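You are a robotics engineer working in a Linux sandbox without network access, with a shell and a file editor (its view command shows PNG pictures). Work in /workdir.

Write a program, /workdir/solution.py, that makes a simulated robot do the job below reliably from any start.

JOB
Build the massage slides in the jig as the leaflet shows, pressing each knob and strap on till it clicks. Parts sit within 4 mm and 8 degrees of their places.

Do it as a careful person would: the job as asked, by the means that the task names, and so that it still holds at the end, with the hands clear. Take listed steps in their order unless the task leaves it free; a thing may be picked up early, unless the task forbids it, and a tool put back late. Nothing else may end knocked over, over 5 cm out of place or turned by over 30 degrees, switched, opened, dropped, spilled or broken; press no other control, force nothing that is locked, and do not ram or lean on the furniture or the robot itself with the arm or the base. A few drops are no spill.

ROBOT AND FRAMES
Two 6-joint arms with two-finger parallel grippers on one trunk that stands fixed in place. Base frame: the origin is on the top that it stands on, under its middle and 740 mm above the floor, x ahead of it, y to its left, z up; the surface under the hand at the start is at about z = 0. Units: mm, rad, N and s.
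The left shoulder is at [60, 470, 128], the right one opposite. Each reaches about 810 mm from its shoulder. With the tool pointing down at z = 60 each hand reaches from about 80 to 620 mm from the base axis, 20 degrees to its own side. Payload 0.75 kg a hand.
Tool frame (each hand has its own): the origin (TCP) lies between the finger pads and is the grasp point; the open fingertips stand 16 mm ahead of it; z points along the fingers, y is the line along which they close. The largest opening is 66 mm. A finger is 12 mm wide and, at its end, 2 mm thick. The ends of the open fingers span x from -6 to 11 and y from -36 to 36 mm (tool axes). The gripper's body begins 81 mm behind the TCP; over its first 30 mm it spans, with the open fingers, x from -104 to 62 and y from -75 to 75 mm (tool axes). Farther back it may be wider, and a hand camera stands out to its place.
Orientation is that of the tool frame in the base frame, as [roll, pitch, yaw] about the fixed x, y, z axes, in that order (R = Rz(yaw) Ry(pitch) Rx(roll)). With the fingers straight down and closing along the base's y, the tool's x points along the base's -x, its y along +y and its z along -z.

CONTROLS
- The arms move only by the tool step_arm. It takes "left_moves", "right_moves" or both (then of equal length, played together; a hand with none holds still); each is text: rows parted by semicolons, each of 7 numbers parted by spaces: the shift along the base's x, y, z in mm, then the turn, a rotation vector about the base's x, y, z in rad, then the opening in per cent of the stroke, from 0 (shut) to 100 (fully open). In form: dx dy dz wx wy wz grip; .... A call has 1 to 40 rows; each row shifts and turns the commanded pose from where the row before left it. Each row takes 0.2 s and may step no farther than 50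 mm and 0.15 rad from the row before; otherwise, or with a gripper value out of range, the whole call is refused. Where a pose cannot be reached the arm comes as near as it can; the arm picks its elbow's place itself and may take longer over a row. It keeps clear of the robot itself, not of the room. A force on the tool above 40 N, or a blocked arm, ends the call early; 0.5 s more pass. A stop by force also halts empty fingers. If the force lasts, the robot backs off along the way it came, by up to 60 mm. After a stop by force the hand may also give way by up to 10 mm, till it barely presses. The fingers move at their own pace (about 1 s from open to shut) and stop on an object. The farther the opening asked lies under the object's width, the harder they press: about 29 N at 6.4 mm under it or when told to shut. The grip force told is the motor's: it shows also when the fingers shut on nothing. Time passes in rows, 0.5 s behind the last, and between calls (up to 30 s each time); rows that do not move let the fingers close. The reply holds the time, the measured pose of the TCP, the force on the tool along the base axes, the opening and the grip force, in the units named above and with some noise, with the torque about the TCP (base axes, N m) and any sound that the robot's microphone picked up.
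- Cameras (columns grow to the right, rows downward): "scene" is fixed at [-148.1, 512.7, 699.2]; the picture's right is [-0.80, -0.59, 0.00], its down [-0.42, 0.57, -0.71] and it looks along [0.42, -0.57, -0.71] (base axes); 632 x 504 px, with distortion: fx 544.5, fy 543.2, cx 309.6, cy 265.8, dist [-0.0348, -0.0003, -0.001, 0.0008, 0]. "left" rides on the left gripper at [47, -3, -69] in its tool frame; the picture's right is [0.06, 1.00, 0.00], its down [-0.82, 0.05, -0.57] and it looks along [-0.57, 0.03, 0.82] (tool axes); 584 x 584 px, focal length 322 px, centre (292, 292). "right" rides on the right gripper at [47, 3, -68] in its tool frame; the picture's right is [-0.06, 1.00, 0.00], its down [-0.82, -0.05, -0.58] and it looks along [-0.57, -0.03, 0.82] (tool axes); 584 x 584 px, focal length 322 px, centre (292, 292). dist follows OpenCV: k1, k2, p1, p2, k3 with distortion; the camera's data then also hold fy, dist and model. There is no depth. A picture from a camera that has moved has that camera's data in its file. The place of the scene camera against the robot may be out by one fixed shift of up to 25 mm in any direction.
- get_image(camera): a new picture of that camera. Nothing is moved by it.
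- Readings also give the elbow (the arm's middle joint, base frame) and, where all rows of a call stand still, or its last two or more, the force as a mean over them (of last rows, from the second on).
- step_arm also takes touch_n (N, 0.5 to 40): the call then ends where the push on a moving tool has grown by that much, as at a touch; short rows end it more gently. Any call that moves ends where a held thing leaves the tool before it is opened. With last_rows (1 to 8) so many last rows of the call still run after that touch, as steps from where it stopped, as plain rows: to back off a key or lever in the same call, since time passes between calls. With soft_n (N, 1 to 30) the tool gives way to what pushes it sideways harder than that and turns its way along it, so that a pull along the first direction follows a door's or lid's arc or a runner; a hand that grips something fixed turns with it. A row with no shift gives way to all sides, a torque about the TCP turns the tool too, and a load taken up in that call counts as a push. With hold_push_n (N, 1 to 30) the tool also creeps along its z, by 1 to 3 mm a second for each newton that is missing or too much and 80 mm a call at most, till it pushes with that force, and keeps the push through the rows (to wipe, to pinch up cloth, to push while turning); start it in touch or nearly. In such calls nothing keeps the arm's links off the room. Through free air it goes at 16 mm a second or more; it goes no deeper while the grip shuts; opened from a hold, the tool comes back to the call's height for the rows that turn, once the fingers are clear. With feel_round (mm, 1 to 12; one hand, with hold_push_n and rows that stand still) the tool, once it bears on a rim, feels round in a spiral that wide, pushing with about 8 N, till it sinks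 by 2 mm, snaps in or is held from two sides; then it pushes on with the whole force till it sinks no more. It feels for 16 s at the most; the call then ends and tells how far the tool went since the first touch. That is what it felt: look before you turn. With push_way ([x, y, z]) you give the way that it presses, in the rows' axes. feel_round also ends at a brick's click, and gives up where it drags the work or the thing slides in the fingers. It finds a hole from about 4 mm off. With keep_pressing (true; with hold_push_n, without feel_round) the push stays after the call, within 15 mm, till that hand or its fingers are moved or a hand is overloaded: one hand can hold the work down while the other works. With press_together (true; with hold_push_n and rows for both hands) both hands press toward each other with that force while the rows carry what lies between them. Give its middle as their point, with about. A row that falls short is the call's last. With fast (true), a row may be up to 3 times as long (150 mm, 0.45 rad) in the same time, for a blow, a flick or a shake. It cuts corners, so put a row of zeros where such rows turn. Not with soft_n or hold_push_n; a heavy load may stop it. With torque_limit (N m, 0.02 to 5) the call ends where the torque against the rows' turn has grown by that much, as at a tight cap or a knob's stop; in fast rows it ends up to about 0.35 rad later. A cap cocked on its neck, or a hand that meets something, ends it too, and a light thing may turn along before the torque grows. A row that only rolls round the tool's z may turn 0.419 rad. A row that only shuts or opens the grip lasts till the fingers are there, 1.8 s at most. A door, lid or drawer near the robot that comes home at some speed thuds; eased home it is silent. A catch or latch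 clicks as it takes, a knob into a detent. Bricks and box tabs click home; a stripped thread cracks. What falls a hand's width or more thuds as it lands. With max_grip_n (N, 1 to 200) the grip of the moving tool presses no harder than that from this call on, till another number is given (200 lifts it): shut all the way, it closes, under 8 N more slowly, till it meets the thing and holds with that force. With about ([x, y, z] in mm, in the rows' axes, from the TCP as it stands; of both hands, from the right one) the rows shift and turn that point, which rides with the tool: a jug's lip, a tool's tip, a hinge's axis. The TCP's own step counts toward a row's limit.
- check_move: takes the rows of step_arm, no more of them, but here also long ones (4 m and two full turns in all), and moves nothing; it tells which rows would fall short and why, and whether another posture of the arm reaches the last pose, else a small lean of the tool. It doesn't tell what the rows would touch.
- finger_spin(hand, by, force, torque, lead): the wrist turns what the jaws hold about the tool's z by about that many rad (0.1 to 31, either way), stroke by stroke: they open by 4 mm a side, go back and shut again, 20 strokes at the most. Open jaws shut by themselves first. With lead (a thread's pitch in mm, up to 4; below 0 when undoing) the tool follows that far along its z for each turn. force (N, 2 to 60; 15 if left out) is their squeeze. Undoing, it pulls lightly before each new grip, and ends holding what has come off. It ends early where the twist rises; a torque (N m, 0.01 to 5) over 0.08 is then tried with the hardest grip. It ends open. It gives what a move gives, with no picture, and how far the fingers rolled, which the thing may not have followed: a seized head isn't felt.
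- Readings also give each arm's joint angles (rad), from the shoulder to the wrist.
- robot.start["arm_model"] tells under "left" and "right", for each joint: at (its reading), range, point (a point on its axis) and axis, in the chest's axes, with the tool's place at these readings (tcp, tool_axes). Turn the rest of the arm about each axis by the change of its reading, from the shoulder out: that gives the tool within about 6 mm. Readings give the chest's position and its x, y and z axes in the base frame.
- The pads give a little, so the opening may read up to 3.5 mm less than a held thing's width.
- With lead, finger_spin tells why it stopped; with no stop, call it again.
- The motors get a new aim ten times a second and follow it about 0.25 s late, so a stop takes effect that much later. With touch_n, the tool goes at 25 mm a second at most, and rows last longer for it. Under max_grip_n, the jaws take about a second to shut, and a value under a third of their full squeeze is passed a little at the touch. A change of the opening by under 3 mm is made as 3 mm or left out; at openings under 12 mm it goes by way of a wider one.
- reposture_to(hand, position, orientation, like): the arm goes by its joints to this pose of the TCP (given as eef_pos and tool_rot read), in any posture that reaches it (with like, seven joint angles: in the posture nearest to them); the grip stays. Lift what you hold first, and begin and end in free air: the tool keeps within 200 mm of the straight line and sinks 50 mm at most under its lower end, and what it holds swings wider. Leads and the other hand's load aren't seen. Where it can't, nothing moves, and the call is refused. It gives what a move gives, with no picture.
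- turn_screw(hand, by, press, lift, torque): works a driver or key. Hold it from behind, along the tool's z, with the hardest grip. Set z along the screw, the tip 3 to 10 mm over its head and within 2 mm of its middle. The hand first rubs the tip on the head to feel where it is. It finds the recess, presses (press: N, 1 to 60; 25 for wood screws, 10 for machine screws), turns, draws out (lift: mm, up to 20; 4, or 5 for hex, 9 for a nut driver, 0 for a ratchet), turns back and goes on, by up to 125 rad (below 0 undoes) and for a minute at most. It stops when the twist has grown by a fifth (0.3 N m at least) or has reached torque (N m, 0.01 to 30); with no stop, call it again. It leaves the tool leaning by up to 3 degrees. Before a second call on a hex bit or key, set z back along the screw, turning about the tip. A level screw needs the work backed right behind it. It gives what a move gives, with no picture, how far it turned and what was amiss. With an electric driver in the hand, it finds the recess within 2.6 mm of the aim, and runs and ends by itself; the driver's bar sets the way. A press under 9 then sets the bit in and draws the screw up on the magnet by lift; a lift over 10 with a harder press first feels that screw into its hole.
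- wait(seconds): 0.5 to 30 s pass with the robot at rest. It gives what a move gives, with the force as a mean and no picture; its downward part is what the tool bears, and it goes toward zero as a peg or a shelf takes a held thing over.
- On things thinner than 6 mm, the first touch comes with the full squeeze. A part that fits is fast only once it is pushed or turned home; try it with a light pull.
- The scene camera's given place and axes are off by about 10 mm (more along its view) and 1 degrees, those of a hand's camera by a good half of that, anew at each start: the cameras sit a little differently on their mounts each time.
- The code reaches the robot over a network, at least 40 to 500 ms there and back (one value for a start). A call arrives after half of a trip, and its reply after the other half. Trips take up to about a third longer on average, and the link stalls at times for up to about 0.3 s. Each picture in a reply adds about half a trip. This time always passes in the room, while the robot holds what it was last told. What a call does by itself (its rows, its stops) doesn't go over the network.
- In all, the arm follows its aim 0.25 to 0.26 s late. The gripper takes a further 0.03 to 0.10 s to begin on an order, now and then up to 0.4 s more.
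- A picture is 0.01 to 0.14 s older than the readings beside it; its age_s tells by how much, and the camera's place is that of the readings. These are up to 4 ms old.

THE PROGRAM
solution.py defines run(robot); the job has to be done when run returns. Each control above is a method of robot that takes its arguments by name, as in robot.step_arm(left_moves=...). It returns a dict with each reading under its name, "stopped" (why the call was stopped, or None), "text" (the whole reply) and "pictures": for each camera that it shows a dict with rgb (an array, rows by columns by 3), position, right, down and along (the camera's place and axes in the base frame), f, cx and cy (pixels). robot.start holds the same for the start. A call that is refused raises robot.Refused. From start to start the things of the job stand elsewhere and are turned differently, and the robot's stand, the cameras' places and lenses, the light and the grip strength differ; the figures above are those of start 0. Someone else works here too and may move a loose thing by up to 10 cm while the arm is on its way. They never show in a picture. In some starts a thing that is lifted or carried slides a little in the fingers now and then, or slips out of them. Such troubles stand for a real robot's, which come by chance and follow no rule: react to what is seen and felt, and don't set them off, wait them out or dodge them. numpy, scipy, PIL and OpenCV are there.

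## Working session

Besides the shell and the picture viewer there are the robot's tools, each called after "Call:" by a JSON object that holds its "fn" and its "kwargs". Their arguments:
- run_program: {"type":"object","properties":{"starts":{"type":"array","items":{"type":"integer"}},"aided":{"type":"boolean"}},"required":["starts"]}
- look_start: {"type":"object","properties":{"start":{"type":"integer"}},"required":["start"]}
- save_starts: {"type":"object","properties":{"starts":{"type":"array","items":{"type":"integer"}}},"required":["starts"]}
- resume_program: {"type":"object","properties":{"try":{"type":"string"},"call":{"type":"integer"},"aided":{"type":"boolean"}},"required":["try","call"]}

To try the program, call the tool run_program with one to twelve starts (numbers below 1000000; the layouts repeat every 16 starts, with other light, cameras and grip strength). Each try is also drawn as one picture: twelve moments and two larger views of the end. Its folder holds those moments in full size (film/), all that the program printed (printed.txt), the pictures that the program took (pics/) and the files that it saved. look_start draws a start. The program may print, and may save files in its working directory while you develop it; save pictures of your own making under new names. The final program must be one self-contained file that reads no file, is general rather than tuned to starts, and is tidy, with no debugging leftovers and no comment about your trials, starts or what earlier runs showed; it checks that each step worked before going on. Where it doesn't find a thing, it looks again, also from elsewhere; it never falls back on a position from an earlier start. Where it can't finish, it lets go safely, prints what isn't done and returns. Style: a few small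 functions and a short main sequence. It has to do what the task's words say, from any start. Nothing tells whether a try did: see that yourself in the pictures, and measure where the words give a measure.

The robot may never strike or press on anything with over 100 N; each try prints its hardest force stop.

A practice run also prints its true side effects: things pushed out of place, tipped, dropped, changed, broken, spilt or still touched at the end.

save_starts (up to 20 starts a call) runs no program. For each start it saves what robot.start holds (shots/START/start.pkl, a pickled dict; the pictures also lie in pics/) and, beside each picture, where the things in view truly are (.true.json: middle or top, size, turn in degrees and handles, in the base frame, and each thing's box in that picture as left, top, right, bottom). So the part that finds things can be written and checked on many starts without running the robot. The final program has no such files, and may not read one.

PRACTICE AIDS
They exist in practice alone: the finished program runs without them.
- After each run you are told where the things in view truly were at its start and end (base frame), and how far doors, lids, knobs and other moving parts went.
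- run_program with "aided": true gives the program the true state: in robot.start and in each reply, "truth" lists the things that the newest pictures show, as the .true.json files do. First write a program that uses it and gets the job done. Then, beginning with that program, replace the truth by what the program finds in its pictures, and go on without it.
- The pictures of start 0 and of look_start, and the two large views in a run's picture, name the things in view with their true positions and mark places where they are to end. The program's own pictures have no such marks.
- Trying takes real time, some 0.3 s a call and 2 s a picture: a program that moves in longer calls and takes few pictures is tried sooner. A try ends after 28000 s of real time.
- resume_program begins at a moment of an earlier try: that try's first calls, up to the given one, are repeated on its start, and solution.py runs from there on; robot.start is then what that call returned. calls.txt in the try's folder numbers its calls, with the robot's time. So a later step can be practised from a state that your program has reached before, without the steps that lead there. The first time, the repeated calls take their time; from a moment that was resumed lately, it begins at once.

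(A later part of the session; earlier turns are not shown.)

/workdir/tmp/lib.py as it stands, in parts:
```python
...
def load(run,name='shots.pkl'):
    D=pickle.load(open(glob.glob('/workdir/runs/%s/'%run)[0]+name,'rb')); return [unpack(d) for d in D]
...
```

```bash
cd /workdir; python3 final.py; cp solution.py tmp/final_v1.py; grep -n "LOG\|KEEP\|STATE\|JOINTS\|truth\|open(" solution.py; tail -45 solution.py
```

```text
1642 lines
big find_marks 30
unused in leaflet_marks {'T', 'shot'}
big calibrate 27
unused in marks {'rough'}
undefined set()

MOST_MOVES = 30


def choose(bench, kind):
    """The loose part of a kind to move next: one that may be in the way, else the one that makes all the ways short."""
    bench.hunt([kind], np.array([bench.jig.at] + [t.at for t in bench.misses if t.kind is kind])[-1:] * (1, 1, 0))
    loose = bench.all(kind)
    for thing in filter(bench.is_awkward, loose):
        return thing
    goals = [bench.place_of(step)[:3, 3] for step in bench.to_do if step.kind is kind]
    return loose[optimize.linear_sum_assignment([[norm(t.at - goal) ** 2 for t in loose] for goal in goals])[1][0]]


def work_on(bench, step):
    """Make one move toward the end of a step."""
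    step.moves += 1
    if step.moves > MOST_MOVES:
        raise Trouble('a %s could not be put in its place' % step.kind.name)
    thing, errand = choose(bench, step.kind), None
    try:
        if bench.is_awkward(thing) or is_knob(thing.kind) and step.failures:
            thing = bench.inspect(thing)
        errand = Errand(bench, step, thing)
        errand.run()
    except Trouble as why:
        print('Trying again: %s.' % why)
        step.failures += 1
        if errand:
            persist(errand.give_up, 20, 40, 10)


def run(robot):
    bench = Bench(robot)
    try:
        bench.get_to_know()
        while bench.to_do:
            work_on(bench, bench.to_do[0])
        sounds = [sound for arm in bench.arms for sound in arm.sounds]
        all_fast = sounds.count('snap') - sounds.count('pop') >= len(bench.riders(bench.things))
        print('Both slides are built.' if all_fast else 'Not done: a part was heard to come loose again.')
    except (Trouble, robot.Refused) as why:
        print('Stopped: %s. Not in place: %s.' % (why, ', '.join(step.kind.name for step in bench.to_do)))
    with suppress(Trouble, robot.Refused):
        bench.leave()
```

Call:
{"fn": "run_program", "kwargs": {"starts": [112,113,114,115,116,117,118,119,120,121,122,123]}}

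```text
start 112: the program ran to its end; ended at 1828 s after 841 calls; force stops 0; side effects: none; picture: runs/029_start112/film.png
truly, at the start (base frame, mm): left-foot massage sole middle [277.0, 312.0, 15.0], turned 94.0 degrees; right-foot massage sole middle [358.0, -502.0, 15.0], turned 77.0 degrees; large red knob middle [299.0, 129.0, 12.0], turned -99.0 degrees; ribbed green knob middle [347.0, 121.0, 11.0], turned -99.0 degrees; small white knob middle [307.0, 176.0, 11.0], turned -99.0 degrees; ribbed green knob middle [260.0, 184.0, 11.0], turned -99.0 degrees; large red knob middle [205.0, 144.0, 12.0], turned -99.0 degrees; ribbed green knob middle [252.0, 137.0, 11.0], turned -99.0 degrees; large red knob middle [354.0, 168.0, 12.0], turned -99.0 degrees; small white knob middle [212.0, 192.0, 11.0], turned -99.0 degrees; sandal strap middle [606.0, 232.0, 26.0], turned 15.0 degrees; large red knob middle [313.0, -344.0, 12.0], turned -103.0 degrees; ribbed green knob middle [231.0, -275.0, 11.0], turned -103.0 degrees; small white knob middle [220.0, -321.0, 11.0], turned -103.0 degrees; ribbed green knob middle [278.0, -286.0, 11.0], turned -103.0 degrees; large red knob middle [266.0, -333.0, 12.0], turned -103.0 degrees
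truly, at the end (base frame, mm): left-foot massage sole middle [319.0, -43.0, 24.0], turned -89.0 degrees; right-foot massage sole middle [319.0, -157.0, 24.0], turned -90.0 degrees; large red knob middle [362.0, -60.0, 39.0], turned -135.0 degrees; ribbed green knob middle [362.0, -26.0, 39.0], turned -144.0 degrees; ribbed green knob middle [328.0, -39.0, 39.0], turned 8.0 degrees; large red knob middle [225.0, -45.0, 39.0], turned -99.0 degrees; ribbed green knob middle [261.0, -44.0, 39.0], turned -84.0 degrees; small white knob middle [295.0, -48.0, 38.0], turned 111.0 degrees; sandal strap middle [360.0, -43.0, 53.0], turned -89.0 degrees; ribbed green knob middle [261.0, -157.0, 39.0], turned -103.0 degrees; small white knob middle [295.0, -153.0, 38.0], turned -106.0 degrees; ribbed green knob middle [328.0, -161.0, 39.0], turned -105.0 degrees; large red knob middle [225.0, -157.0, 39.0], turned -74.0 degrees; ribbed green knob middle [362.0, -174.0, 39.0], turned -90.0 degrees; large red knob middle [403.0, -141.0, 39.0], turned -92.0 degrees; sandal strap middle [360.0, -157.0, 53.0], turned 90.0 degrees
Trying again: the green knob has been moved.
Both slides are built.

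start 113: the program ran to its end; ended at 1629 s after 732 calls; force stops 0; side effects: none; picture: runs/029_start113/film.png
truly, at the start (base frame, mm): left-foot massage sole middle [266.0, 386.0, 15.0], turned -58.0 degrees; right-foot massage sole middle [249.0, -486.0, 15.0], turned 162.0 degrees; large red knob middle [245.0, 142.0, 12.0], turned -77.0 degrees; ribbed green knob middle [292.0, 153.0, 11.0], turned -77.0 degrees; small white knob middle [235.0, 189.0, 11.0], turned -77.0 degrees; ribbed green knob middle [188.0, 179.0, 11.0], turned -77.0 degrees; large red knob middle [152.0, 121.0, 12.0], turned -77.0 degrees; ribbed green knob middle [199.0, 132.0, 11.0], turned -77.0 degrees; large red knob middle [282.0, 200.0, 12.0], turned -77.0 degrees; small white knob middle [141.0, 168.0, 11.0], turned -77.0 degrees; sandal strap middle [567.0, 186.0, 26.0], turned 121.0 degrees; large red knob middle [312.0, -289.0, 12.0], turned -95.0 degrees; ribbed green knob middle [220.0, -232.0, 11.0], turned -95.0 degrees; small white knob middle [216.0, -280.0, 11.0], turned -95.0 degrees; ribbed green knob middle [268.0, -236.0, 11.0], turned -95.0 degrees; large red knob middle [264.0, -284.0, 12.0], turned -95.0 degrees
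truly, at the end (base frame, mm): left-foot massage sole middle [319.0, 7.0, 24.0], turned -89.0 degrees; right-foot massage sole middle [319.0, -106.0, 24.0], turned -90.0 degrees; ribbed green knob middle [261.0, 6.0, 39.0], turned -60.0 degrees; large red knob middle [225.0, 6.0, 39.0], turned -78.0 degrees; ribbed green knob middle [328.0, 11.0, 39.0], turned -63.0 degrees; large red knob middle [403.0, -8.0, 39.0], turned -60.0 degrees; small white knob middle [295.0, 2.0, 38.0], turned -46.0 degrees; sandal strap middle [360.0, 7.0, 53.0], turned 91.0 degrees; ribbed green knob middle [261.0, -106.0, 39.0], turned -112.0 degrees; small white knob middle [295.0, -102.0, 38.0], turned -96.0 degrees; ribbed green knob middle [328.0, -110.0, 39.0], turned -80.0 degrees; large red knob middle [225.0, -106.0, 39.0], turned -79.0 degrees; large red knob middle [403.0, -90.0, 39.0], turned -94.0 degrees; small white knob middle [399.0, -124.0, 38.0], turned -81.0 degrees; sandal strap middle [360.0, -106.0, 53.0], turned 90.0 degrees; heart charm middle [265.0, 615.0, 15.0], turned -110.0 degrees
Both slides are built.

start 114: the program ran to its end; ended at 1997 s after 841 calls; force stops 0; side effects: none; picture: runs/029_start114/film.png
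truly, at the start (base frame, mm): left-foot massage sole middle [125.0, 228.0, 15.0], turned -100.0 degrees; right-foot massage sole middle [333.0, -581.0, 15.0], turned -84.0 degrees; large red knob middle [326.0, 44.0, 12.0], turned -92.0 degrees; ribbed green knob middle [374.0, 43.0, 11.0], turned -92.0 degrees; small white knob middle [327.0, 92.0, 11.0], turned -92.0 degrees; ribbed green knob middle [279.0, 94.0, 11.0], turned -92.0 degrees; large red knob middle [230.0, 47.0, 12.0], turned -92.0 degrees; ribbed green knob middle [278.0, 46.0, 11.0], turned -92.0 degrees; large red knob middle [375.0, 91.0, 12.0], turned -92.0 degrees; small white knob middle [231.0, 95.0, 11.0], turned -92.0 degrees; sandal strap middle [447.0, 292.0, 26.0], turned -124.0 degrees; large red knob middle [301.0, -387.0, 12.0], turned -86.0 degrees; ribbed green knob middle [202.0, -346.0, 11.0], turned -86.0 degrees; small white knob middle [205.0, -394.0, 11.0], turned -86.0 degrees; ribbed green knob middle [250.0, -343.0, 11.0], turned -86.0 degrees; large red knob middle [253.0, -391.0, 12.0], turned -86.0 degrees
truly, at the end (base frame, mm): left-foot massage sole middle [321.0, -95.0, 24.0], turned -90.0 degrees; right-foot massage sole middle [320.0, -207.0, 24.0], turned -90.0 degrees; large red knob middle [364.0, -112.0, 39.0], turned -106.0 degrees; ribbed green knob middle [330.0, -91.0, 39.0], turned -120.0 degrees; large red knob middle [227.0, -95.0, 39.0], turned -107.0 degrees; ribbed green knob middle [263.0, -95.0, 39.0], turned -106.0 degrees; small white knob middle [297.0, -99.0, 38.0], turned -135.0 degrees; sandal strap middle [362.0, -95.0, 53.0], turned 90.0 degrees; ribbed green knob middle [262.0, -207.0, 39.0], turned -86.0 degrees; small white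 knob middle [296.0, -203.0, 38.0], turned 49.0 degrees; ribbed green knob middle [329.0, -212.0, 39.0], turned -70.0 degrees; large red knob middle [226.0, -207.0, 39.0], turned -41.0 degrees; ribbed green knob middle [363.0, -225.0, 39.0], turned -71.0 degrees; sandal strap middle [361.0, -208.0, 53.0], turned 90.0 degrees; flower charm middle [265.0, 465.0, 15.0], turned -80.0 degrees; charm rack middle [315.0, 490.0, 7.0], turned -90.0 degrees
Both slides are built.

start 115: the program ran to its end; ended at 1636 s after 790 calls; force stops 0; side effects: none; picture: runs/029_start115/film.png
truly, at the start (base frame, mm): left-foot massage sole middle [203.0, 292.0, 15.0], turned -95.0 degrees; right-foot massage sole middle [431.0, -547.0, 15.0], turned 68.0 degrees; large red knob middle [206.0, 79.0, 12.0], turned -78.0 degrees; ribbed green knob middle [253.0, 89.0, 11.0], turned -78.0 degrees; small white knob middle [197.0, 126.0, 11.0], turned -78.0 degrees; ribbed green knob middle [150.0, 116.0, 11.0], turned -78.0 degrees; large red knob middle [112.0, 60.0, 12.0], turned -78.0 degrees; ribbed green knob middle [159.0, 69.0, 11.0], turned -78.0 degrees; large red knob middle [244.0, 136.0, 12.0], turned -78.0 degrees; small white knob middle [103.0, 107.0, 11.0], turned -78.0 degrees; sandal strap middle [553.0, 210.0, 26.0], turned 172.0 degrees; large red knob middle [292.0, -357.0, 12.0], turned -69.0 degrees; ribbed green knob middle [185.0, -347.0, 11.0], turned -69.0 degrees; small white knob middle [202.0, -392.0, 11.0], turned -69.0 degrees; ribbed green knob middle [230.0, -330.0, 11.0], turned -69.0 degrees; large red knob middle [247.0, -375.0, 12.0], turned -69.0 degrees
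truly, at the end (base frame, mm): left-foot massage sole middle [321.0, -45.0, 24.0], turned -90.0 degrees; right-foot massage sole middle [320.0, -156.0, 24.0], turned -89.0 degrees; large red knob middle [364.0, -62.0, 39.0], turned -112.0 degrees; ribbed green knob middle [364.0, -28.0, 39.0], turned -99.0 degrees; ribbed green knob middle [263.0, -45.0, 39.0], turned -48.0 degrees; large red knob middle [227.0, -45.0, 39.0], turned -139.0 degrees; ribbed green knob middle [330.0, -41.0, 39.0], turned -124.0 degrees; small white knob middle [297.0, -49.0, 38.0], turned 57.0 degrees; sandal strap middle [362.0, -45.0, 53.0], turned 90.0 degrees; large red knob middle [363.0, -138.0, 39.0], turned -54.0 degrees; ribbed green knob middle [262.0, -157.0, 39.0], turned -67.0 degrees; ribbed green knob middle [329.0, -160.0, 39.0], turned -65.0 degrees; large red knob middle [226.0, -157.0, 39.0], turned -38.0 degrees; ribbed green knob middle [363.0, -172.0, 39.0], turned -53.0 degrees; small white knob middle [296.0, -152.0, 38.0], turned -54.0 degrees; sandal strap middle [361.0, -155.0, 53.0], turned 91.0 degrees
Both slides are built.

start 116: the program ran to its end; ended at 1646 s after 775 calls; force stops 0; side effects: none; picture: runs/029_start116/film.png
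truly, at the start (base frame, mm): left-foot massage sole middle [264.0, 293.0, 15.0], turned -111.0 degrees; right-foot massage sole middle [402.0, -578.0, 15.0], turned -35.0 degrees; large red knob middle [262.0, 77.0, 12.0], turned -97.0 degrees; ribbed green knob middle [310.0, 71.0, 11.0], turned -97.0 degrees; small white knob middle [268.0, 125.0, 11.0], turned -97.0 degrees; ribbed green knob middle [220.0, 130.0, 11.0], turned -97.0 degrees; large red knob middle [167.0, 88.0, 12.0], turned -97.0 degrees; ribbed green knob middle [214.0, 83.0, 11.0], turned -97.0 degrees; large red knob middle [315.0, 119.0, 12.0], turned -97.0 degrees; small white knob middle [172.0, 136.0, 11.0], turned -97.0 degrees; sandal strap middle [480.0, 116.0, 26.0], turned 69.0 degrees; large red knob middle [280.0, -358.0, 12.0], turned -98.0 degrees; ribbed green knob middle [191.0, -297.0, 11.0], turned -98.0 degrees; small white knob middle [185.0, -345.0, 11.0], turned -98.0 degrees; ribbed green knob middle [239.0, -304.0, 11.0], turned -98.0 degrees; large red knob middle [232.0, -351.0, 12.0], turned -98.0 degrees
truly, at the end (base frame, mm): left-foot massage sole middle [320.0, -43.0, 24.0], turned -90.0 degrees; right-foot massage sole middle [320.0, -155.0, 24.0], turned -90.0 degrees; large red knob middle [363.0, -60.0, 39.0], turned 43.0 degrees; ribbed green knob middle [363.0, -26.0, 39.0], turned -100.0 degrees; small white knob middle [400.0, -25.0, 38.0], turned -82.0 degrees; ribbed green knob middle [329.0, -39.0, 39.0], turned -81.0 degrees; large red knob middle [226.0, -43.0, 39.0], turned -95.0 degrees; ribbed green knob middle [262.0, -43.0, 39.0], turned -66.0 degrees; large red knob middle [404.0, -59.0, 39.0], turned 111.0 degrees; small white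 knob middle [296.0, -47.0, 38.0], turned 158.0 degrees; sandal strap middle [361.0, -43.0, 53.0], turned 90.0 degrees; ribbed green knob middle [262.0, -155.0, 39.0], turned -98.0 degrees; small white knob middle [296.0, -151.0, 38.0], turned -98.0 degrees; ribbed green knob middle [329.0, -159.0, 39.0], turned -100.0 degrees; large red knob middle [226.0, -155.0, 39.0], turned -68.0 degrees; sandal strap middle [361.0, -155.0, 53.0], turned 90.0 degrees
Trying again: the right arm was stopped.
Both slides are built.

start 117: the program ran to its end; ended at 1293 s after 674 calls; force stops 0; side effects: none; picture: runs/029_start117/film.png
truly, at the start (base frame, mm): left-foot massage sole middle [296.0, 90.0, 15.0], turned -70.0 degrees; right-foot massage sole middle [217.0, -741.0, 15.0], turned 35.0 degrees; large red knob middle [266.0, -117.0, 12.0], turned -84.0 degrees; ribbed green knob middle [314.0, -112.0, 11.0], turned -84.0 degrees; small white knob middle [261.0, -69.0, 11.0], turned -84.0 degrees; ribbed green knob middle [213.0, -75.0, 11.0], turned -84.0 degrees; large red knob middle [171.0, -128.0, 12.0], turned -84.0 degrees; ribbed green knob middle [218.0, -122.0, 11.0], turned -84.0 degrees; large red knob middle [309.0, -64.0, 12.0], turned -84.0 degrees; small white knob middle [165.0, -80.0, 11.0], turned -84.0 degrees; sandal strap middle [546.0, 51.0, 26.0], turned 91.0 degrees; large red knob middle [348.0, -527.0, 12.0], turned -92.0 degrees; ribbed green knob middle [253.0, -477.0, 11.0], turned -92.0 degrees; small white knob middle [252.0, -525.0, 11.0], turned -92.0 degrees; ribbed green knob middle [301.0, -478.0, 11.0], turned -92.0 degrees; large red knob middle [300.0, -526.0, 12.0], turned -92.0 degrees
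truly, at the end (base frame, mm): left-foot massage sole middle [319.0, -245.0, 24.0], turned -90.0 degrees; right-foot massage sole middle [319.0, -357.0, 24.0], turned -90.0 degrees; large red knob middle [362.0, -262.0, 39.0], turned -112.0 degrees; ribbed green knob middle [261.0, -245.0, 39.0], turned -112.0 degrees; large red knob middle [225.0, -245.0, 39.0], turned -97.0 degrees; ribbed green knob middle [328.0, -241.0, 39.0], turned -127.0 degrees; small white knob middle [295.0, -249.0, 38.0], turned -113.0 degrees; sandal strap middle [360.0, -245.0, 53.0], turned -90.0 degrees; ribbed green knob middle [261.0, -357.0, 39.0], turned -60.0 degrees; small white knob middle [295.0, -353.0, 38.0], turned -47.0 degrees; ribbed green knob middle [328.0, -361.0, 39.0], turned -61.0 degrees; large red knob middle [225.0, -357.0, 39.0], turned -45.0 degrees; ribbed green knob middle [362.0, -374.0, 39.0], turned -47.0 degrees; large red knob middle [403.0, -341.0, 39.0], turned -76.0 degrees; small white knob middle [399.0, -375.0, 38.0], turned -46.0 degrees; sandal strap middle [360.0, -357.0, 53.0], turned -90.0 degrees
Trying again: the strap is not where it was.
Both slides are built.

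start 118: the program ran to its end; ended at 1456 s after 745 calls; force stops 0; side effects: none; picture: runs/029_start118/film.png
truly, at the start (base frame, mm): left-foot massage sole middle [386.0, 217.0, 15.0], turned -34.0 degrees; right-foot massage sole middle [245.0, -644.0, 15.0], turned 79.0 degrees; large red knob middle [299.0, -21.0, 12.0], turned -88.0 degrees; ribbed green knob middle [347.0, -18.0, 11.0], turned -88.0 degrees; small white knob middle [297.0, 27.0, 11.0], turned -88.0 degrees; ribbed green knob middle [249.0, 25.0, 11.0], turned -88.0 degrees; large red knob middle [203.0, -25.0, 12.0], turned -88.0 degrees; ribbed green knob middle [251.0, -23.0, 11.0], turned -88.0 degrees; large red knob middle [345.0, 30.0, 12.0], turned -88.0 degrees; small white knob middle [201.0, 23.0, 11.0], turned -88.0 degrees; sandal strap middle [571.0, 166.0, 26.0], turned 156.0 degrees; large red knob middle [343.0, -422.0, 12.0], turned -83.0 degrees; ribbed green knob middle [242.0, -386.0, 11.0], turned -83.0 degrees; small white knob middle [247.0, -434.0, 11.0], turned -83.0 degrees; ribbed green knob middle [289.0, -380.0, 11.0], turned -83.0 degrees; large red knob middle [295.0, -428.0, 12.0], turned -83.0 degrees
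truly, at the end (base frame, mm): left-foot massage sole middle [320.0, -145.0, 24.0], turned -90.0 degrees; right-foot massage sole middle [319.0, -257.0, 24.0], turned -90.0 degrees; small white knob middle [400.0, -127.0, 38.0], turned -86.0 degrees; ribbed green knob middle [329.0, -141.0, 39.0], turned -118.0 degrees; large red knob middle [226.0, -145.0, 39.0], turned -101.0 degrees; ribbed green knob middle [262.0, -145.0, 39.0], turned -100.0 degrees; large red knob middle [404.0, -161.0, 39.0], turned 157.0 degrees; small white knob middle [296.0, -149.0, 38.0], turned -117.0 degrees; sandal strap middle [361.0, -145.0, 53.0], turned -90.0 degrees; ribbed green knob middle [261.0, -257.0, 39.0], turned -54.0 degrees; small white knob middle [295.0, -253.0, 38.0], turned -53.0 degrees; ribbed green knob middle [328.0, -261.0, 39.0], turned -69.0 degrees; large red knob middle [225.0, -256.0, 39.0], turned -53.0 degrees; large red knob middle [403.0, -241.0, 39.0], turned -68.0 degrees; sandal strap middle [360.0, -257.0, 53.0], turned 90.0 degrees; heart charm middle [264.0, 465.0, 15.0], turned -110.0 degrees
Trying again: the fingers shut beside the strap.
Both slides are built.

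start 119: the program ran to its end; ended at 1786 s after 738 calls; force stops 0; side effects: none; picture: runs/029_start119/film.png
truly, at the start (base frame, mm): left-foot massage sole middle [263.0, 324.0, 15.0], turned -98.0 degrees; right-foot massage sole middle [332.0, -553.0, 15.0], turned 9.0 degrees; large red knob middle [371.0, 120.0, 12.0], turned -99.0 degrees; ribbed green knob middle [418.0, 112.0, 11.0], turned -99.0 degrees; small white knob middle [379.0, 167.0, 11.0], turned -99.0 degrees; ribbed green knob middle [331.0, 175.0, 11.0], turned -99.0 degrees; large red knob middle [276.0, 135.0, 12.0], turned -99.0 degrees; ribbed green knob middle [323.0, 128.0, 11.0], turned -99.0 degrees; large red knob middle [426.0, 160.0, 12.0], turned -99.0 degrees; small white knob middle [284.0, 183.0, 11.0], turned -99.0 degrees; sandal strap middle [547.0, 177.0, 26.0], turned 0.0 degrees; large red knob middle [297.0, -332.0, 12.0], turned -92.0 degrees; ribbed green knob middle [203.0, -281.0, 11.0], turned -92.0 degrees; small white knob middle [201.0, -329.0, 11.0], turned -92.0 degrees; ribbed green knob middle [251.0, -283.0, 11.0], turned -92.0 degrees; large red knob middle [249.0, -331.0, 12.0], turned -92.0 degrees
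truly, at the end (base frame, mm): left-foot massage sole middle [320.0, -43.0, 24.0], turned -90.0 degrees; right-foot massage sole middle [319.0, -156.0, 24.0], turned -90.0 degrees; large red knob middle [363.0, -60.0, 39.0], turned -112.0 degrees; ribbed green knob middle [363.0, -26.0, 39.0], turned -159.0 degrees; small white knob middle [400.0, -25.0, 38.0], turned -99.0 degrees; ribbed green knob middle [329.0, -39.0, 39.0], turned 36.0 degrees; large red knob middle [226.0, -43.0, 39.0], turned -117.0 degrees; ribbed green knob middle [262.0, -43.0, 39.0], turned -85.0 degrees; large red knob middle [404.0, -59.0, 39.0], turned -158.0 degrees; small white knob middle [296.0, -47.0, 38.0], turned -84.0 degrees; sandal strap middle [361.0, -43.0, 53.0], turned -90.0 degrees; ribbed green knob middle [261.0, -156.0, 39.0], turned -104.0 degrees; small white knob middle [295.0, -152.0, 38.0], turned -94.0 degrees; ribbed green knob middle [328.0, -160.0, 39.0], turned -92.0 degrees; large red knob middle [225.0, -156.0, 39.0], turned -76.0 degrees; ribbed green knob middle [362.0, -173.0, 39.0], turned -92.0 degrees
Trying again: the red knob is not where it was.
Both slides are built.

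start 120: the program ran to its end; ended at 1584 s after 740 calls; force stops 0; side effects: none; picture: runs/029_start120/film.png
truly, at the start (base frame, mm): left-foot massage sole middle [514.0, 287.0, 15.0], turned 89.0 degrees; right-foot massage sole middle [364.0, -564.0, 15.0], turned -15.0 degrees; large red knob middle [260.0, 78.0, 12.0], turned -99.0 degrees; ribbed green knob middle [308.0, 70.0, 11.0], turned -99.0 degrees; small white knob middle [268.0, 125.0, 11.0], turned -99.0 degrees; ribbed green knob middle [221.0, 133.0, 11.0], turned -99.0 degrees; large red knob middle [166.0, 94.0, 12.0], turned -99.0 degrees; ribbed green knob middle [213.0, 86.0, 11.0], turned -99.0 degrees; large red knob middle [316.0, 118.0, 12.0], turned -99.0 degrees; small white knob middle [173.0, 141.0, 11.0], turned -99.0 degrees; sandal strap middle [431.0, 94.0, 26.0], turned 118.0 degrees; large red knob middle [312.0, -328.0, 12.0], turned -88.0 degrees; ribbed green knob middle [262.0, -282.0, 11.0], turned -88.0 degrees; ribbed green knob middle [310.0, -280.0, 11.0], turned -88.0 degrees; large red knob middle [358.0, -278.0, 12.0], turned -88.0 degrees; small white knob middle [360.0, -326.0, 11.0], turned -88.0 degrees
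truly, at the end (base frame, mm): left-foot massage sole middle [320.0, -43.0, 24.0], turned -90.0 degrees; right-foot massage sole middle [319.0, -155.0, 24.0], turned -90.0 degrees; large red knob middle [363.0, -60.0, 39.0], turned 53.0 degrees; ribbed green knob middle [363.0, -26.0, 39.0], turned -99.0 degrees; ribbed green knob middle [329.0, -39.0, 39.0], turned -24.0 degrees; large red knob middle [226.0, -43.0, 39.0], turned -102.0 degrees; ribbed green knob middle [262.0, -43.0, 39.0], turned -67.0 degrees; large red knob middle [404.0, -59.0, 39.0], turned -155.0 degrees; small white knob middle [296.0, -47.0, 38.0], turned -66.0 degrees; sandal strap middle [361.0, -43.0, 53.0], turned 90.0 degrees; large red knob middle [362.0, -138.0, 39.0], turned -70.0 degrees; ribbed green knob middle [261.0, -155.0, 39.0], turned -99.0 degrees; small white knob middle [295.0, -151.0, 38.0], turned -87.0 degrees; ribbed green knob middle [328.0, -159.0, 39.0], turned -71.0 degrees; large red knob middle [225.0, -156.0, 39.0], turned -72.0 degrees; ribbed green knob middle [362.0, -172.0, 39.0], turned -87.0 degrees
Both slides are built.

start 121: the program ran to its end; ended at 1486 s after 650 calls; force stops 0; side effects: none; picture: runs/029_start121/film.png
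truly, at the start (base frame, mm): left-foot massage sole middle [350.0, 450.0, 15.0], turned 58.0 degrees; right-foot massage sole middle [272.0, -390.0, 15.0], turned 63.0 degrees; large red knob middle [246.0, 175.0, 12.0], turned -94.0 degrees; ribbed green knob middle [294.0, 171.0, 11.0], turned -94.0 degrees; small white knob middle [250.0, 223.0, 11.0], turned -94.0 degrees; ribbed green knob middle [202.0, 226.0, 11.0], turned -94.0 degrees; large red knob middle [150.0, 182.0, 12.0], turned -94.0 degrees; ribbed green knob middle [198.0, 178.0, 11.0], turned -94.0 degrees; large red knob middle [298.0, 219.0, 12.0], turned -94.0 degrees; small white knob middle [154.0, 230.0, 11.0], turned -94.0 degrees; sandal strap middle [482.0, 266.0, 26.0], turned 173.0 degrees; large red knob middle [354.0, -226.0, 12.0], turned -93.0 degrees; ribbed green knob middle [261.0, -173.0, 11.0], turned -93.0 degrees; small white knob middle [258.0, -221.0, 11.0], turned -93.0 degrees; ribbed green knob middle [308.0, -176.0, 11.0], turned -93.0 degrees; large red knob middle [306.0, -224.0, 12.0], turned -93.0 degrees
truly, at the end (base frame, mm): left-foot massage sole middle [319.0, 57.0, 24.0], turned -90.0 degrees; right-foot massage sole middle [319.0, -57.0, 24.0], turned -90.0 degrees; large red knob middle [362.0, 40.0, 39.0], turned -93.0 degrees; ribbed green knob middle [362.0, 74.0, 39.0], turned -95.0 degrees; small white knob middle [399.0, 75.0, 38.0], turned -93.0 degrees; ribbed green knob middle [328.0, 61.0, 39.0], turned -96.0 degrees; large red knob middle [225.0, 57.0, 39.0], turned -94.0 degrees; ribbed green knob middle [261.0, 57.0, 39.0], turned -79.0 degrees; large red knob middle [403.0, 41.0, 39.0], turned -92.0 degrees; small white knob middle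 [295.0, 53.0, 38.0], turned -65.0 degrees; sandal strap middle [360.0, 57.0, 53.0], turned -90.0 degrees; large red knob middle [362.0, -40.0, 39.0], turned -77.0 degrees; ribbed green knob middle [261.0, -57.0, 39.0], turned -107.0 degrees; small white knob middle [295.0, -53.0, 38.0], turned -97.0 degrees; ribbed green knob middle [328.0, -61.0, 39.0], turned -79.0 degrees; large red knob middle [225.0, -56.0, 39.0], turned -77.0 degrees
Both slides are built.

start 122: the program ran to its end; ended at 1551 s after 693 calls; force stops 0; side effects: none; picture: runs/029_start122/film.png
truly, at the start (base frame, mm): left-foot massage sole middle [234.0, 324.0, 15.0], turned -169.0 degrees; right-foot massage sole middle [347.0, -460.0, 15.0], turned 96.0 degrees; large red knob middle [327.0, 74.0, 12.0], turned -90.0 degrees; ribbed green knob middle [375.0, 74.0, 11.0], turned -90.0 degrees; small white knob middle [327.0, 122.0, 11.0], turned -90.0 degrees; ribbed green knob middle [279.0, 122.0, 11.0], turned -90.0 degrees; large red knob middle [231.0, 75.0, 12.0], turned -90.0 degrees; ribbed green knob middle [279.0, 74.0, 11.0], turned -90.0 degrees; large red knob middle [375.0, 122.0, 12.0], turned -90.0 degrees; small white knob middle [231.0, 123.0, 11.0], turned -90.0 degrees; sandal strap middle [462.0, 232.0, 26.0], turned 179.0 degrees; large red knob middle [283.0, -322.0, 12.0], turned -86.0 degrees; ribbed green knob middle [184.0, -280.0, 11.0], turned -86.0 degrees; small white knob middle [188.0, -328.0, 11.0], turned -86.0 degrees; ribbed green knob middle [232.0, -277.0, 11.0], turned -86.0 degrees; large red knob middle [235.0, -325.0, 12.0], turned -86.0 degrees
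truly, at the end (base frame, mm): left-foot massage sole middle [319.0, -44.0, 24.0], turned -90.0 degrees; right-foot massage sole middle [321.0, -157.0, 24.0], turned -90.0 degrees; small white knob middle [400.0, -26.0, 38.0], turned -92.0 degrees; ribbed green knob middle [329.0, -40.0, 39.0], turned -90.0 degrees; large red knob middle [225.0, -43.0, 39.0], turned -92.0 degrees; ribbed green knob middle [261.0, -43.0, 39.0], turned -77.0 degrees; large red knob middle [403.0, -60.0, 39.0], turned -152.0 degrees; small white knob middle [295.0, -47.0, 38.0], turned -76.0 degrees; sandal strap middle [360.0, -44.0, 53.0], turned -90.0 degrees; ribbed green knob middle [263.0, -157.0, 39.0], turned -106.0 degrees; small white knob middle [297.0, -153.0, 38.0], turned -88.0 degrees; ribbed green knob middle [330.0, -161.0, 39.0], turned -89.0 degrees; large red knob middle [227.0, -157.0, 39.0], turned -72.0 degrees; sandal strap middle [362.0, -157.0, 53.0], turned -89.0 degrees; orange left-foot toddler slide middle [300.0, -875.0, 24.0], turned 93.0 degrees; right knob tray middle [257.0, -300.0, 4.0], turned -86.0 degrees
Both slides are built.

start 123: the program ran to its end; ended at 1604 s after 817 calls; force stops 0; side effects: none; picture: runs/029_start123/film.png
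truly, at the start (base frame, mm): left-foot massage sole middle [235.0, 293.0, 15.0], turned -79.0 degrees; right-foot massage sole middle [332.0, -589.0, 15.0], turned -18.0 degrees; large red knob middle [316.0, 103.0, 12.0], turned -87.0 degrees; ribbed green knob middle [364.0, 105.0, 11.0], turned -87.0 degrees; small white knob middle [313.0, 151.0, 11.0], turned -87.0 degrees; ribbed green knob middle [265.0, 148.0, 11.0], turned -87.0 degrees; large red knob middle [220.0, 97.0, 12.0], turned -87.0 degrees; ribbed green knob middle [268.0, 100.0, 11.0], turned -87.0 degrees; large red knob middle [361.0, 153.0, 12.0], turned -87.0 degrees; small white knob middle [218.0, 145.0, 11.0], turned -87.0 degrees; sandal strap middle [460.0, 242.0, 26.0], turned 92.0 degrees; large red knob middle [305.0, -361.0, 12.0], turned -81.0 degrees; ribbed green knob middle [202.0, -329.0, 11.0], turned -81.0 degrees; small white knob middle [210.0, -376.0, 11.0], turned -81.0 degrees; ribbed green knob middle [250.0, -321.0, 11.0], turned -81.0 degrees; large red knob middle [257.0, -368.0, 12.0], turned -81.0 degrees
truly, at the end (base frame, mm): left-foot massage sole middle [319.0, -44.0, 24.0], turned -90.0 degrees; right-foot massage sole middle [321.0, -156.0, 24.0], turned -89.0 degrees; small white knob middle [399.0, -26.0, 38.0], turned -86.0 degrees; ribbed green knob middle [261.0, -44.0, 39.0], turned -71.0 degrees; large red knob middle [225.0, -44.0, 39.0], turned -103.0 degrees; ribbed green knob middle [328.0, -40.0, 39.0], turned -86.0 degrees; large red knob middle [403.0, -60.0, 39.0], turned -147.0 degrees; small white knob middle [295.0, -48.0, 38.0], turned 125.0 degrees; sandal strap middle [360.0, -44.0, 53.0], turned -90.0 degrees; ribbed green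 knob middle [263.0, -156.0, 39.0], turned -80.0 degrees; small white knob middle [296.0, -152.0, 38.0], turned -78.0 degrees; ribbed green knob middle [330.0, -160.0, 39.0], turned -65.0 degrees; large red knob middle [227.0, -157.0, 39.0], turned -52.0 degrees; large red knob middle [404.0, -139.0, 39.0], turned -66.0 degrees; small white knob middle [401.0, -173.0, 38.0], turned -50.0 degrees; sandal strap middle [362.0, -155.0, 53.0], turned -89.0 degrees
Both slides are built.
```

```bash
cd /workdir; ls runs/029_start112 runs/029_start112/film; python3 -c "
import cv2,glob
for f in sorted(glob.glob('runs/029_start112/film/*'))[-4:]+['runs/029_start112/film.png']:
    im=cv2.imread(f); print(f, None if im is None else im.shape)"; ls runs/029_start112/pics | tail -5
```

```text
runs/029_start112:
calls.txt
film
film.png
pics
printed.txt
solution.py

runs/029_start112/film:
00_0s.png
01_49s.png
02_94s.png
03_188s.png
04_279s.png
05_453s.png
06_633s.png
07_865s.png
08_1119s.png
09_1380s.png
10_1629s.png
11_1828s.png
runs/029_start112/film/08_1119s.png (400, 640, 3)
runs/029_start112/film/09_1380s.png (400, 640, 3)
runs/029_start112/film/10_1629s.png (400, 640, 3)
runs/029_start112/film/11_1828s.png (400, 640, 3)
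runs/029_start112/film.png (1000, 1280, 3)
874_right.png
879_right.json
879_right.png
882_right.json
882_right.png
```

View /workdir/runs/029_start119/film.png

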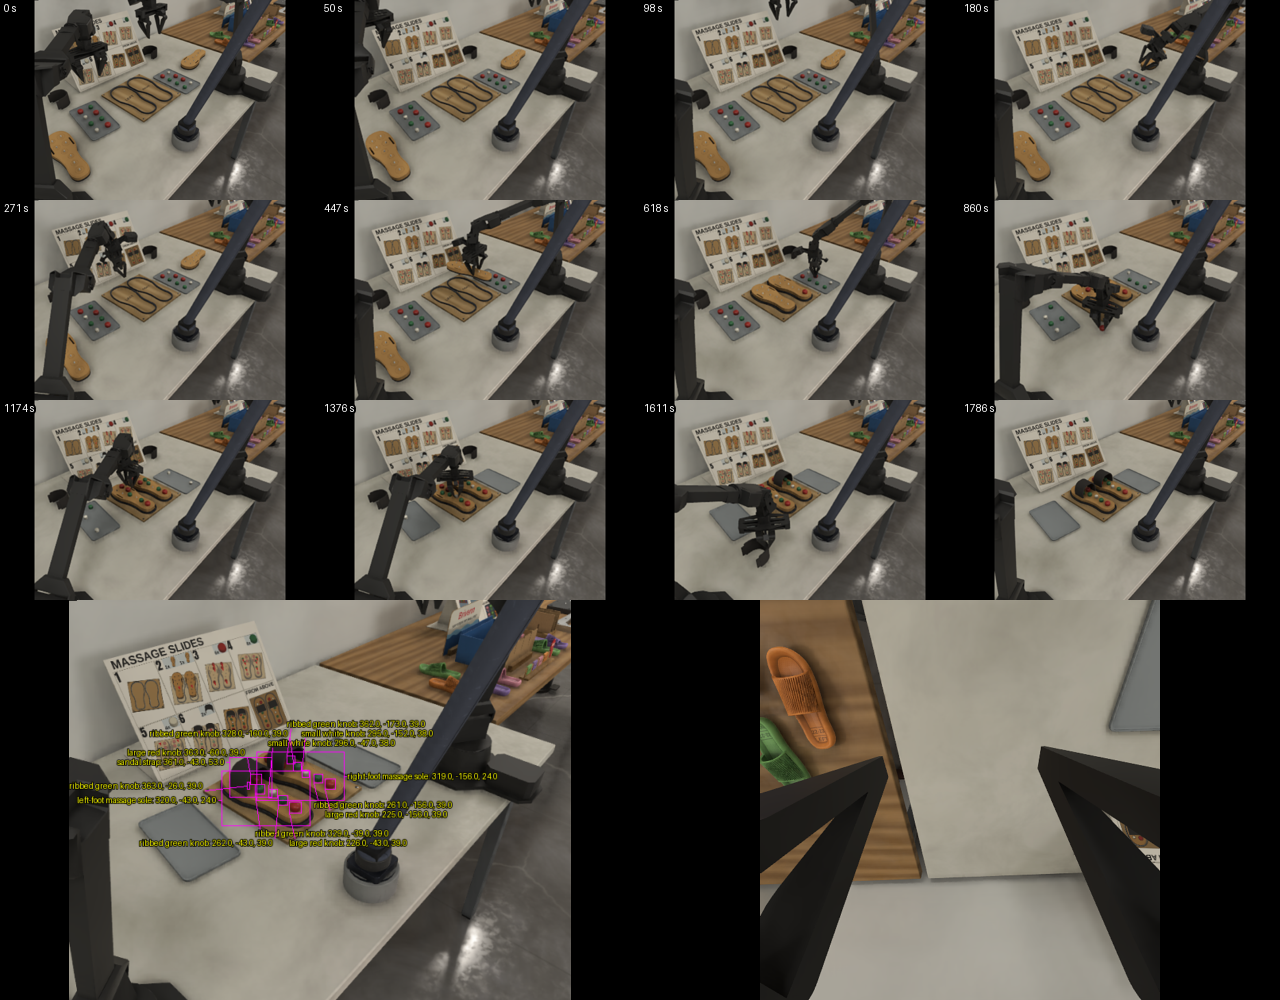

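```bash
cd /workdir/tmp; cat > ends.py <<'EOF'
import sys, glob, cv2, numpy as np, json, re
run = sys.argv[1]; A = []; B = []
for d in sorted(glob.glob('/workdir/runs/%s_start*' % run)):
    im = cv2.imread(sorted(glob.glob(d + '/film/*.png'))[-1])
    c = cv2.resize(im[70:270, 130:430], (450, 300), interpolation=cv2.INTER_CUBIC)
    cv2.putText(c, d.split('start')[1], (5, 20), 0, 0.7, (0, 255, 255), 2); A.append(c)
    p = sorted(glob.glob(d + '/pics/*.png'), key=lambda f: int(f.split('/')[-1].split('_')[0]))[-1]
    c = cv2.resize(cv2.imread(p)[::-1, ::-1], (400, 400), interpolation=cv2.INTER_AREA)
    cv2.putText(c, d.split('start')[1], (5, 20), 0, 0.7, (0, 255, 255), 2); B.append(c)
for name, L in (('a.png', A), ('b.png', B)):
    L += [L[0] * 0] * (-len(L) % 4)
    cv2.imwrite(name, np.vstack([np.hstack(L[i:i + 4]) for i in range(0, len(L), 4)]))
EOF
python3 ends.py 029; head -5 ../runs/029_start118/calls.txt | cut -c1-200; grep -c snap ../runs/029_start118/calls.txt
```

```text
1 0.8 s reposture_to
2 1.7 s reposture_to
3 7.5 s step_arm
4 16.2 s step_arm
5 24.6 s step_arm
0
```

View /workdir/tmp/a.png

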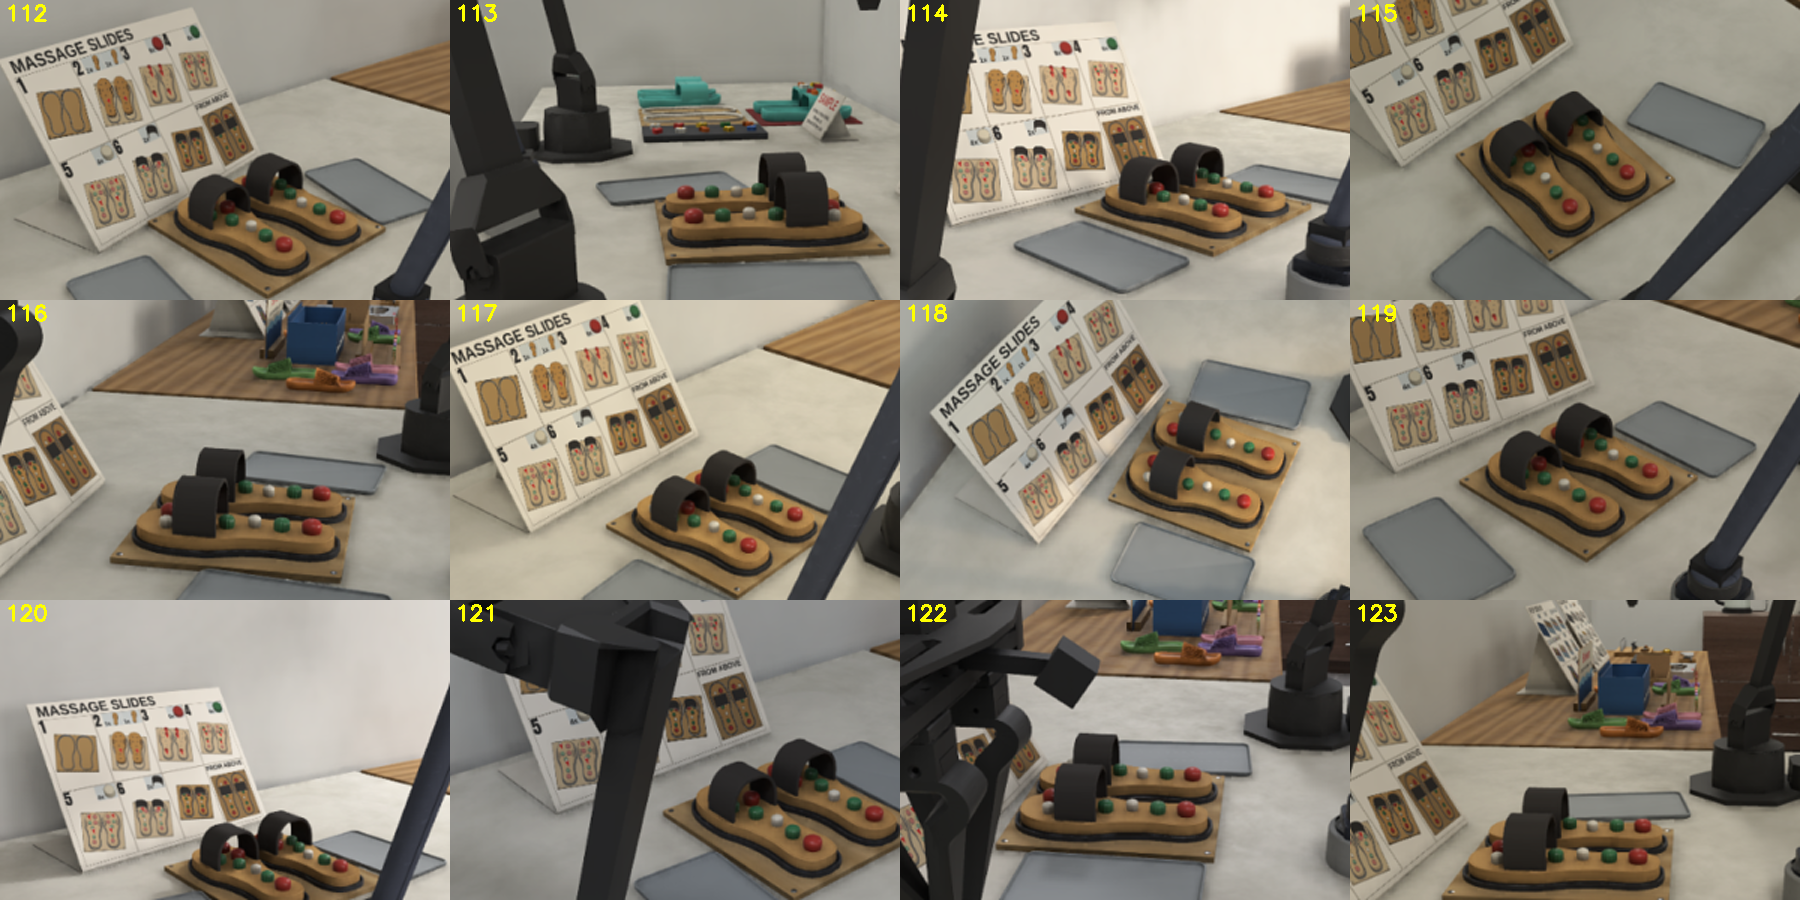

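```bash
cd /workdir/runs; for s in 116 118; do echo == $s; cat 029_start$s/printed.txt; awk '{print $4,$5,$6,$7,$8}' 029_start$s/calls.txt | sort | uniq -c; grep -n reposture 029_start$s/calls.txt; done; python3 - <<'EOF'
import glob, json
for s in (116, 118):
    L = []
    for f in sorted(glob.glob('/workdir/runs/029_start%d/pics/*.json' % s), key=lambda f: int(f.split('/')[-1].split('_')[0])):
        d = json.load(open(f)); L.append('%s:%d,%d,%d' % (f.split('/')[-1][:5], *d['position']))
    print(s, len(L)); print(' '.join(L[30:] if s == 116 else L[-26:]))
EOF
```

```text
== 116
Trying again: the right arm was stopped.
Both slides are built.
    135 get_image    
      3 reposture_to    
    637 step_arm    
1:1 1.3 s reposture_to
2:2 2.1 s reposture_to
256:256 689.4 s reposture_to
== 118
Trying again: the fingers shut beside the strap.
Both slides are built.
    133 get_image    
      2 reposture_to    
    610 step_arm    
1:1 0.8 s reposture_to
2:2 1.7 s reposture_to
116 138
090_l:140,408,178 092_l:141,490,232 096_l:323,329,245 099_l:219,161,235 104_r:216,-371,227 107_r:348,-649,143 112_r:348,-647,131 116_r:233,-154,181 121_r:233,-152,123 130_r:231,-155,158 136_l:181,317,142 142_l:181,318,128 146_l:233,-50,172 150_l:231,-51,114 159_l:230,-50,149 165_r:188,-367,142 171_r:190,-369,131 175_r:202,-191,150 177_r:201,-190,134 189_r:236,-372,143 197_r:239,-374,129 199_r:330,-167,149 202_r:330,-167,133 216_r:290,-332,142 221_r:290,-335,131 223_r:370,-170,148 225_r:371,-169,134 244_l:149,125,140 251_l:151,125,127 253_l:207,-7,145 261_l:207,-7,127 278_r:252,118,148 294_r:213,-3,216 300_l:248,115,158 308_r:265,121,147 319_r:266,122,143 323_r:329,-91,150 326_r:330,-89,131 345_l:288,149,141 352_l:288,147,127 356_l:148,-88,123 367_l:149,-88,134 372_r:104,-96,152 375_r:110,-140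,137 382_r:108,-140,128 384_r:373,-89,149 388_r:372,-87,132 404_r:154,-325,141 410_r:153,-323,131 412_r:226,-183,149 414_r:229,-181,134 426_r:203,-329,142 433_r:202,-333,129 435_r:295,-188,150 438_r:295,-187,132 451_r:243,-327,141 456_r:244,-327,130 458_r:328,-202,149 460_r:329,-201,133 477_l:198,120,140 482_l:197,119,127 484_l:225,-18,142 487_l:225,-20,125 501_l:198,194,130 508_l:197,184,115 512_l:291,3,133 518_l:292,5,117 534_r:271,10,134 542_r:280,17,127 545_r:332,-75,140 548_r:332,-74,123 561_r:149,-369,142 568_r:148,-370,131 570_r:261,-179,149 572_r:261,-177,132 587_r:284,-370,143 593_r:281,-371,131 598_r:367,-201,148 601_r:366,-203,132 617_l:157,174,139 622_l:154,174,126 628_l:337,-48,146 632_l:337,-50,129 639_l:336,-49,131 657_l:228,179,129 662_l:230,170,117 667_l:352,7,133 669_l:354,6,117 689_r:462,-303,174 696_r:432,-303,173 700_r:342,-532,59 712_r:375,-513,50 715_r:246,-577,191 720_r:247,-575,179 724_r:354,-201,189 728_r:351,-195,175 748_l:415,86,167 753_l:412,88,154 755_l:461,161,154 766_l:460,163,170 772_r:388,27,111 778_r:407,60,114 784_r:313,-499,138 795_r:348,-499,135 797_r:271,-492,190 803_r:272,-492,182 808_r:356,-92,193 810_r:357,-83,180
118 136
604_r:278,-20,142 608_r:376,-176,150 610_r:378,-175,136 628_r:638,-468,175 636_r:637,-470,157 640_r:459,-686,162 652_r:460,-689,172 654_r:463,-625,103 663_r:462,-659,102 666_r:165,-693,147 677_r:181,-726,144 679_r:156,-656,193 688_r:157,-658,184 692_r:358,-307,193 694_r:359,-309,179 702_r:359,-310,178 725_l:554,223,174 736_l:498,247,220 738_l:584,286,85 743_l:565,252,96 747_l:146,-167,143 759_l:149,-137,144 764_r:70,-195,198 774_r:67,-199,186 776_r:367,-109,194 779_r:370,-111,180
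```

```bash
cd /workdir/tmp; cat > pv.py <<'EOF'
import sys, glob, cv2, numpy as np
L = []
for a in sys.argv[1:]:
    run, ns = a.split(':')
    for n in ns.split(','):
        f = glob.glob('/workdir/runs/%s/pics/%03d_*.png' % (run, int(n)))[0]
        c = cv2.resize(cv2.imread(f)[::-1, ::-1], (360, 360), interpolation=cv2.INTER_AREA)
        cv2.putText(c, run[9:] + ':' + n, (5, 20), 0, 0.6, (0, 255, 255), 2); L.append(c)
L += [L[0] * 0] * (-len(L) % 4)
cv2.imwrite('m.png', np.vstack([np.hstack(L[i:i + 4]) for i in range(0, len(L), 4)]))
EOF
python3 pv.py 029_start116:278,294,300,308 029_start118:628,636,640,652,725,736,738,743; sed -n 244,262p ../runs/029_start116/calls.txt | tr '\n' ';'
```

```text
244 675.1 s step_arm;245 676.1 s step_arm;246 677.0 s step_arm;247 678.0 s step_arm;248 679.0 s step_arm;249 680.0 s step_arm;250 681.0 s step_arm;251 682.7 s step_arm;252 684.3 s step_arm;253 685.6 s step_arm;254 686.6 s step_arm;255 688.5 s step_arm;256 689.4 s reposture_to;257 696.3 s step_arm;258 696.4 s get_image;259 706.9 s step_arm;260 710.7 s step_arm;261 719.4 s step_arm;262 720.6 s step_arm;
```

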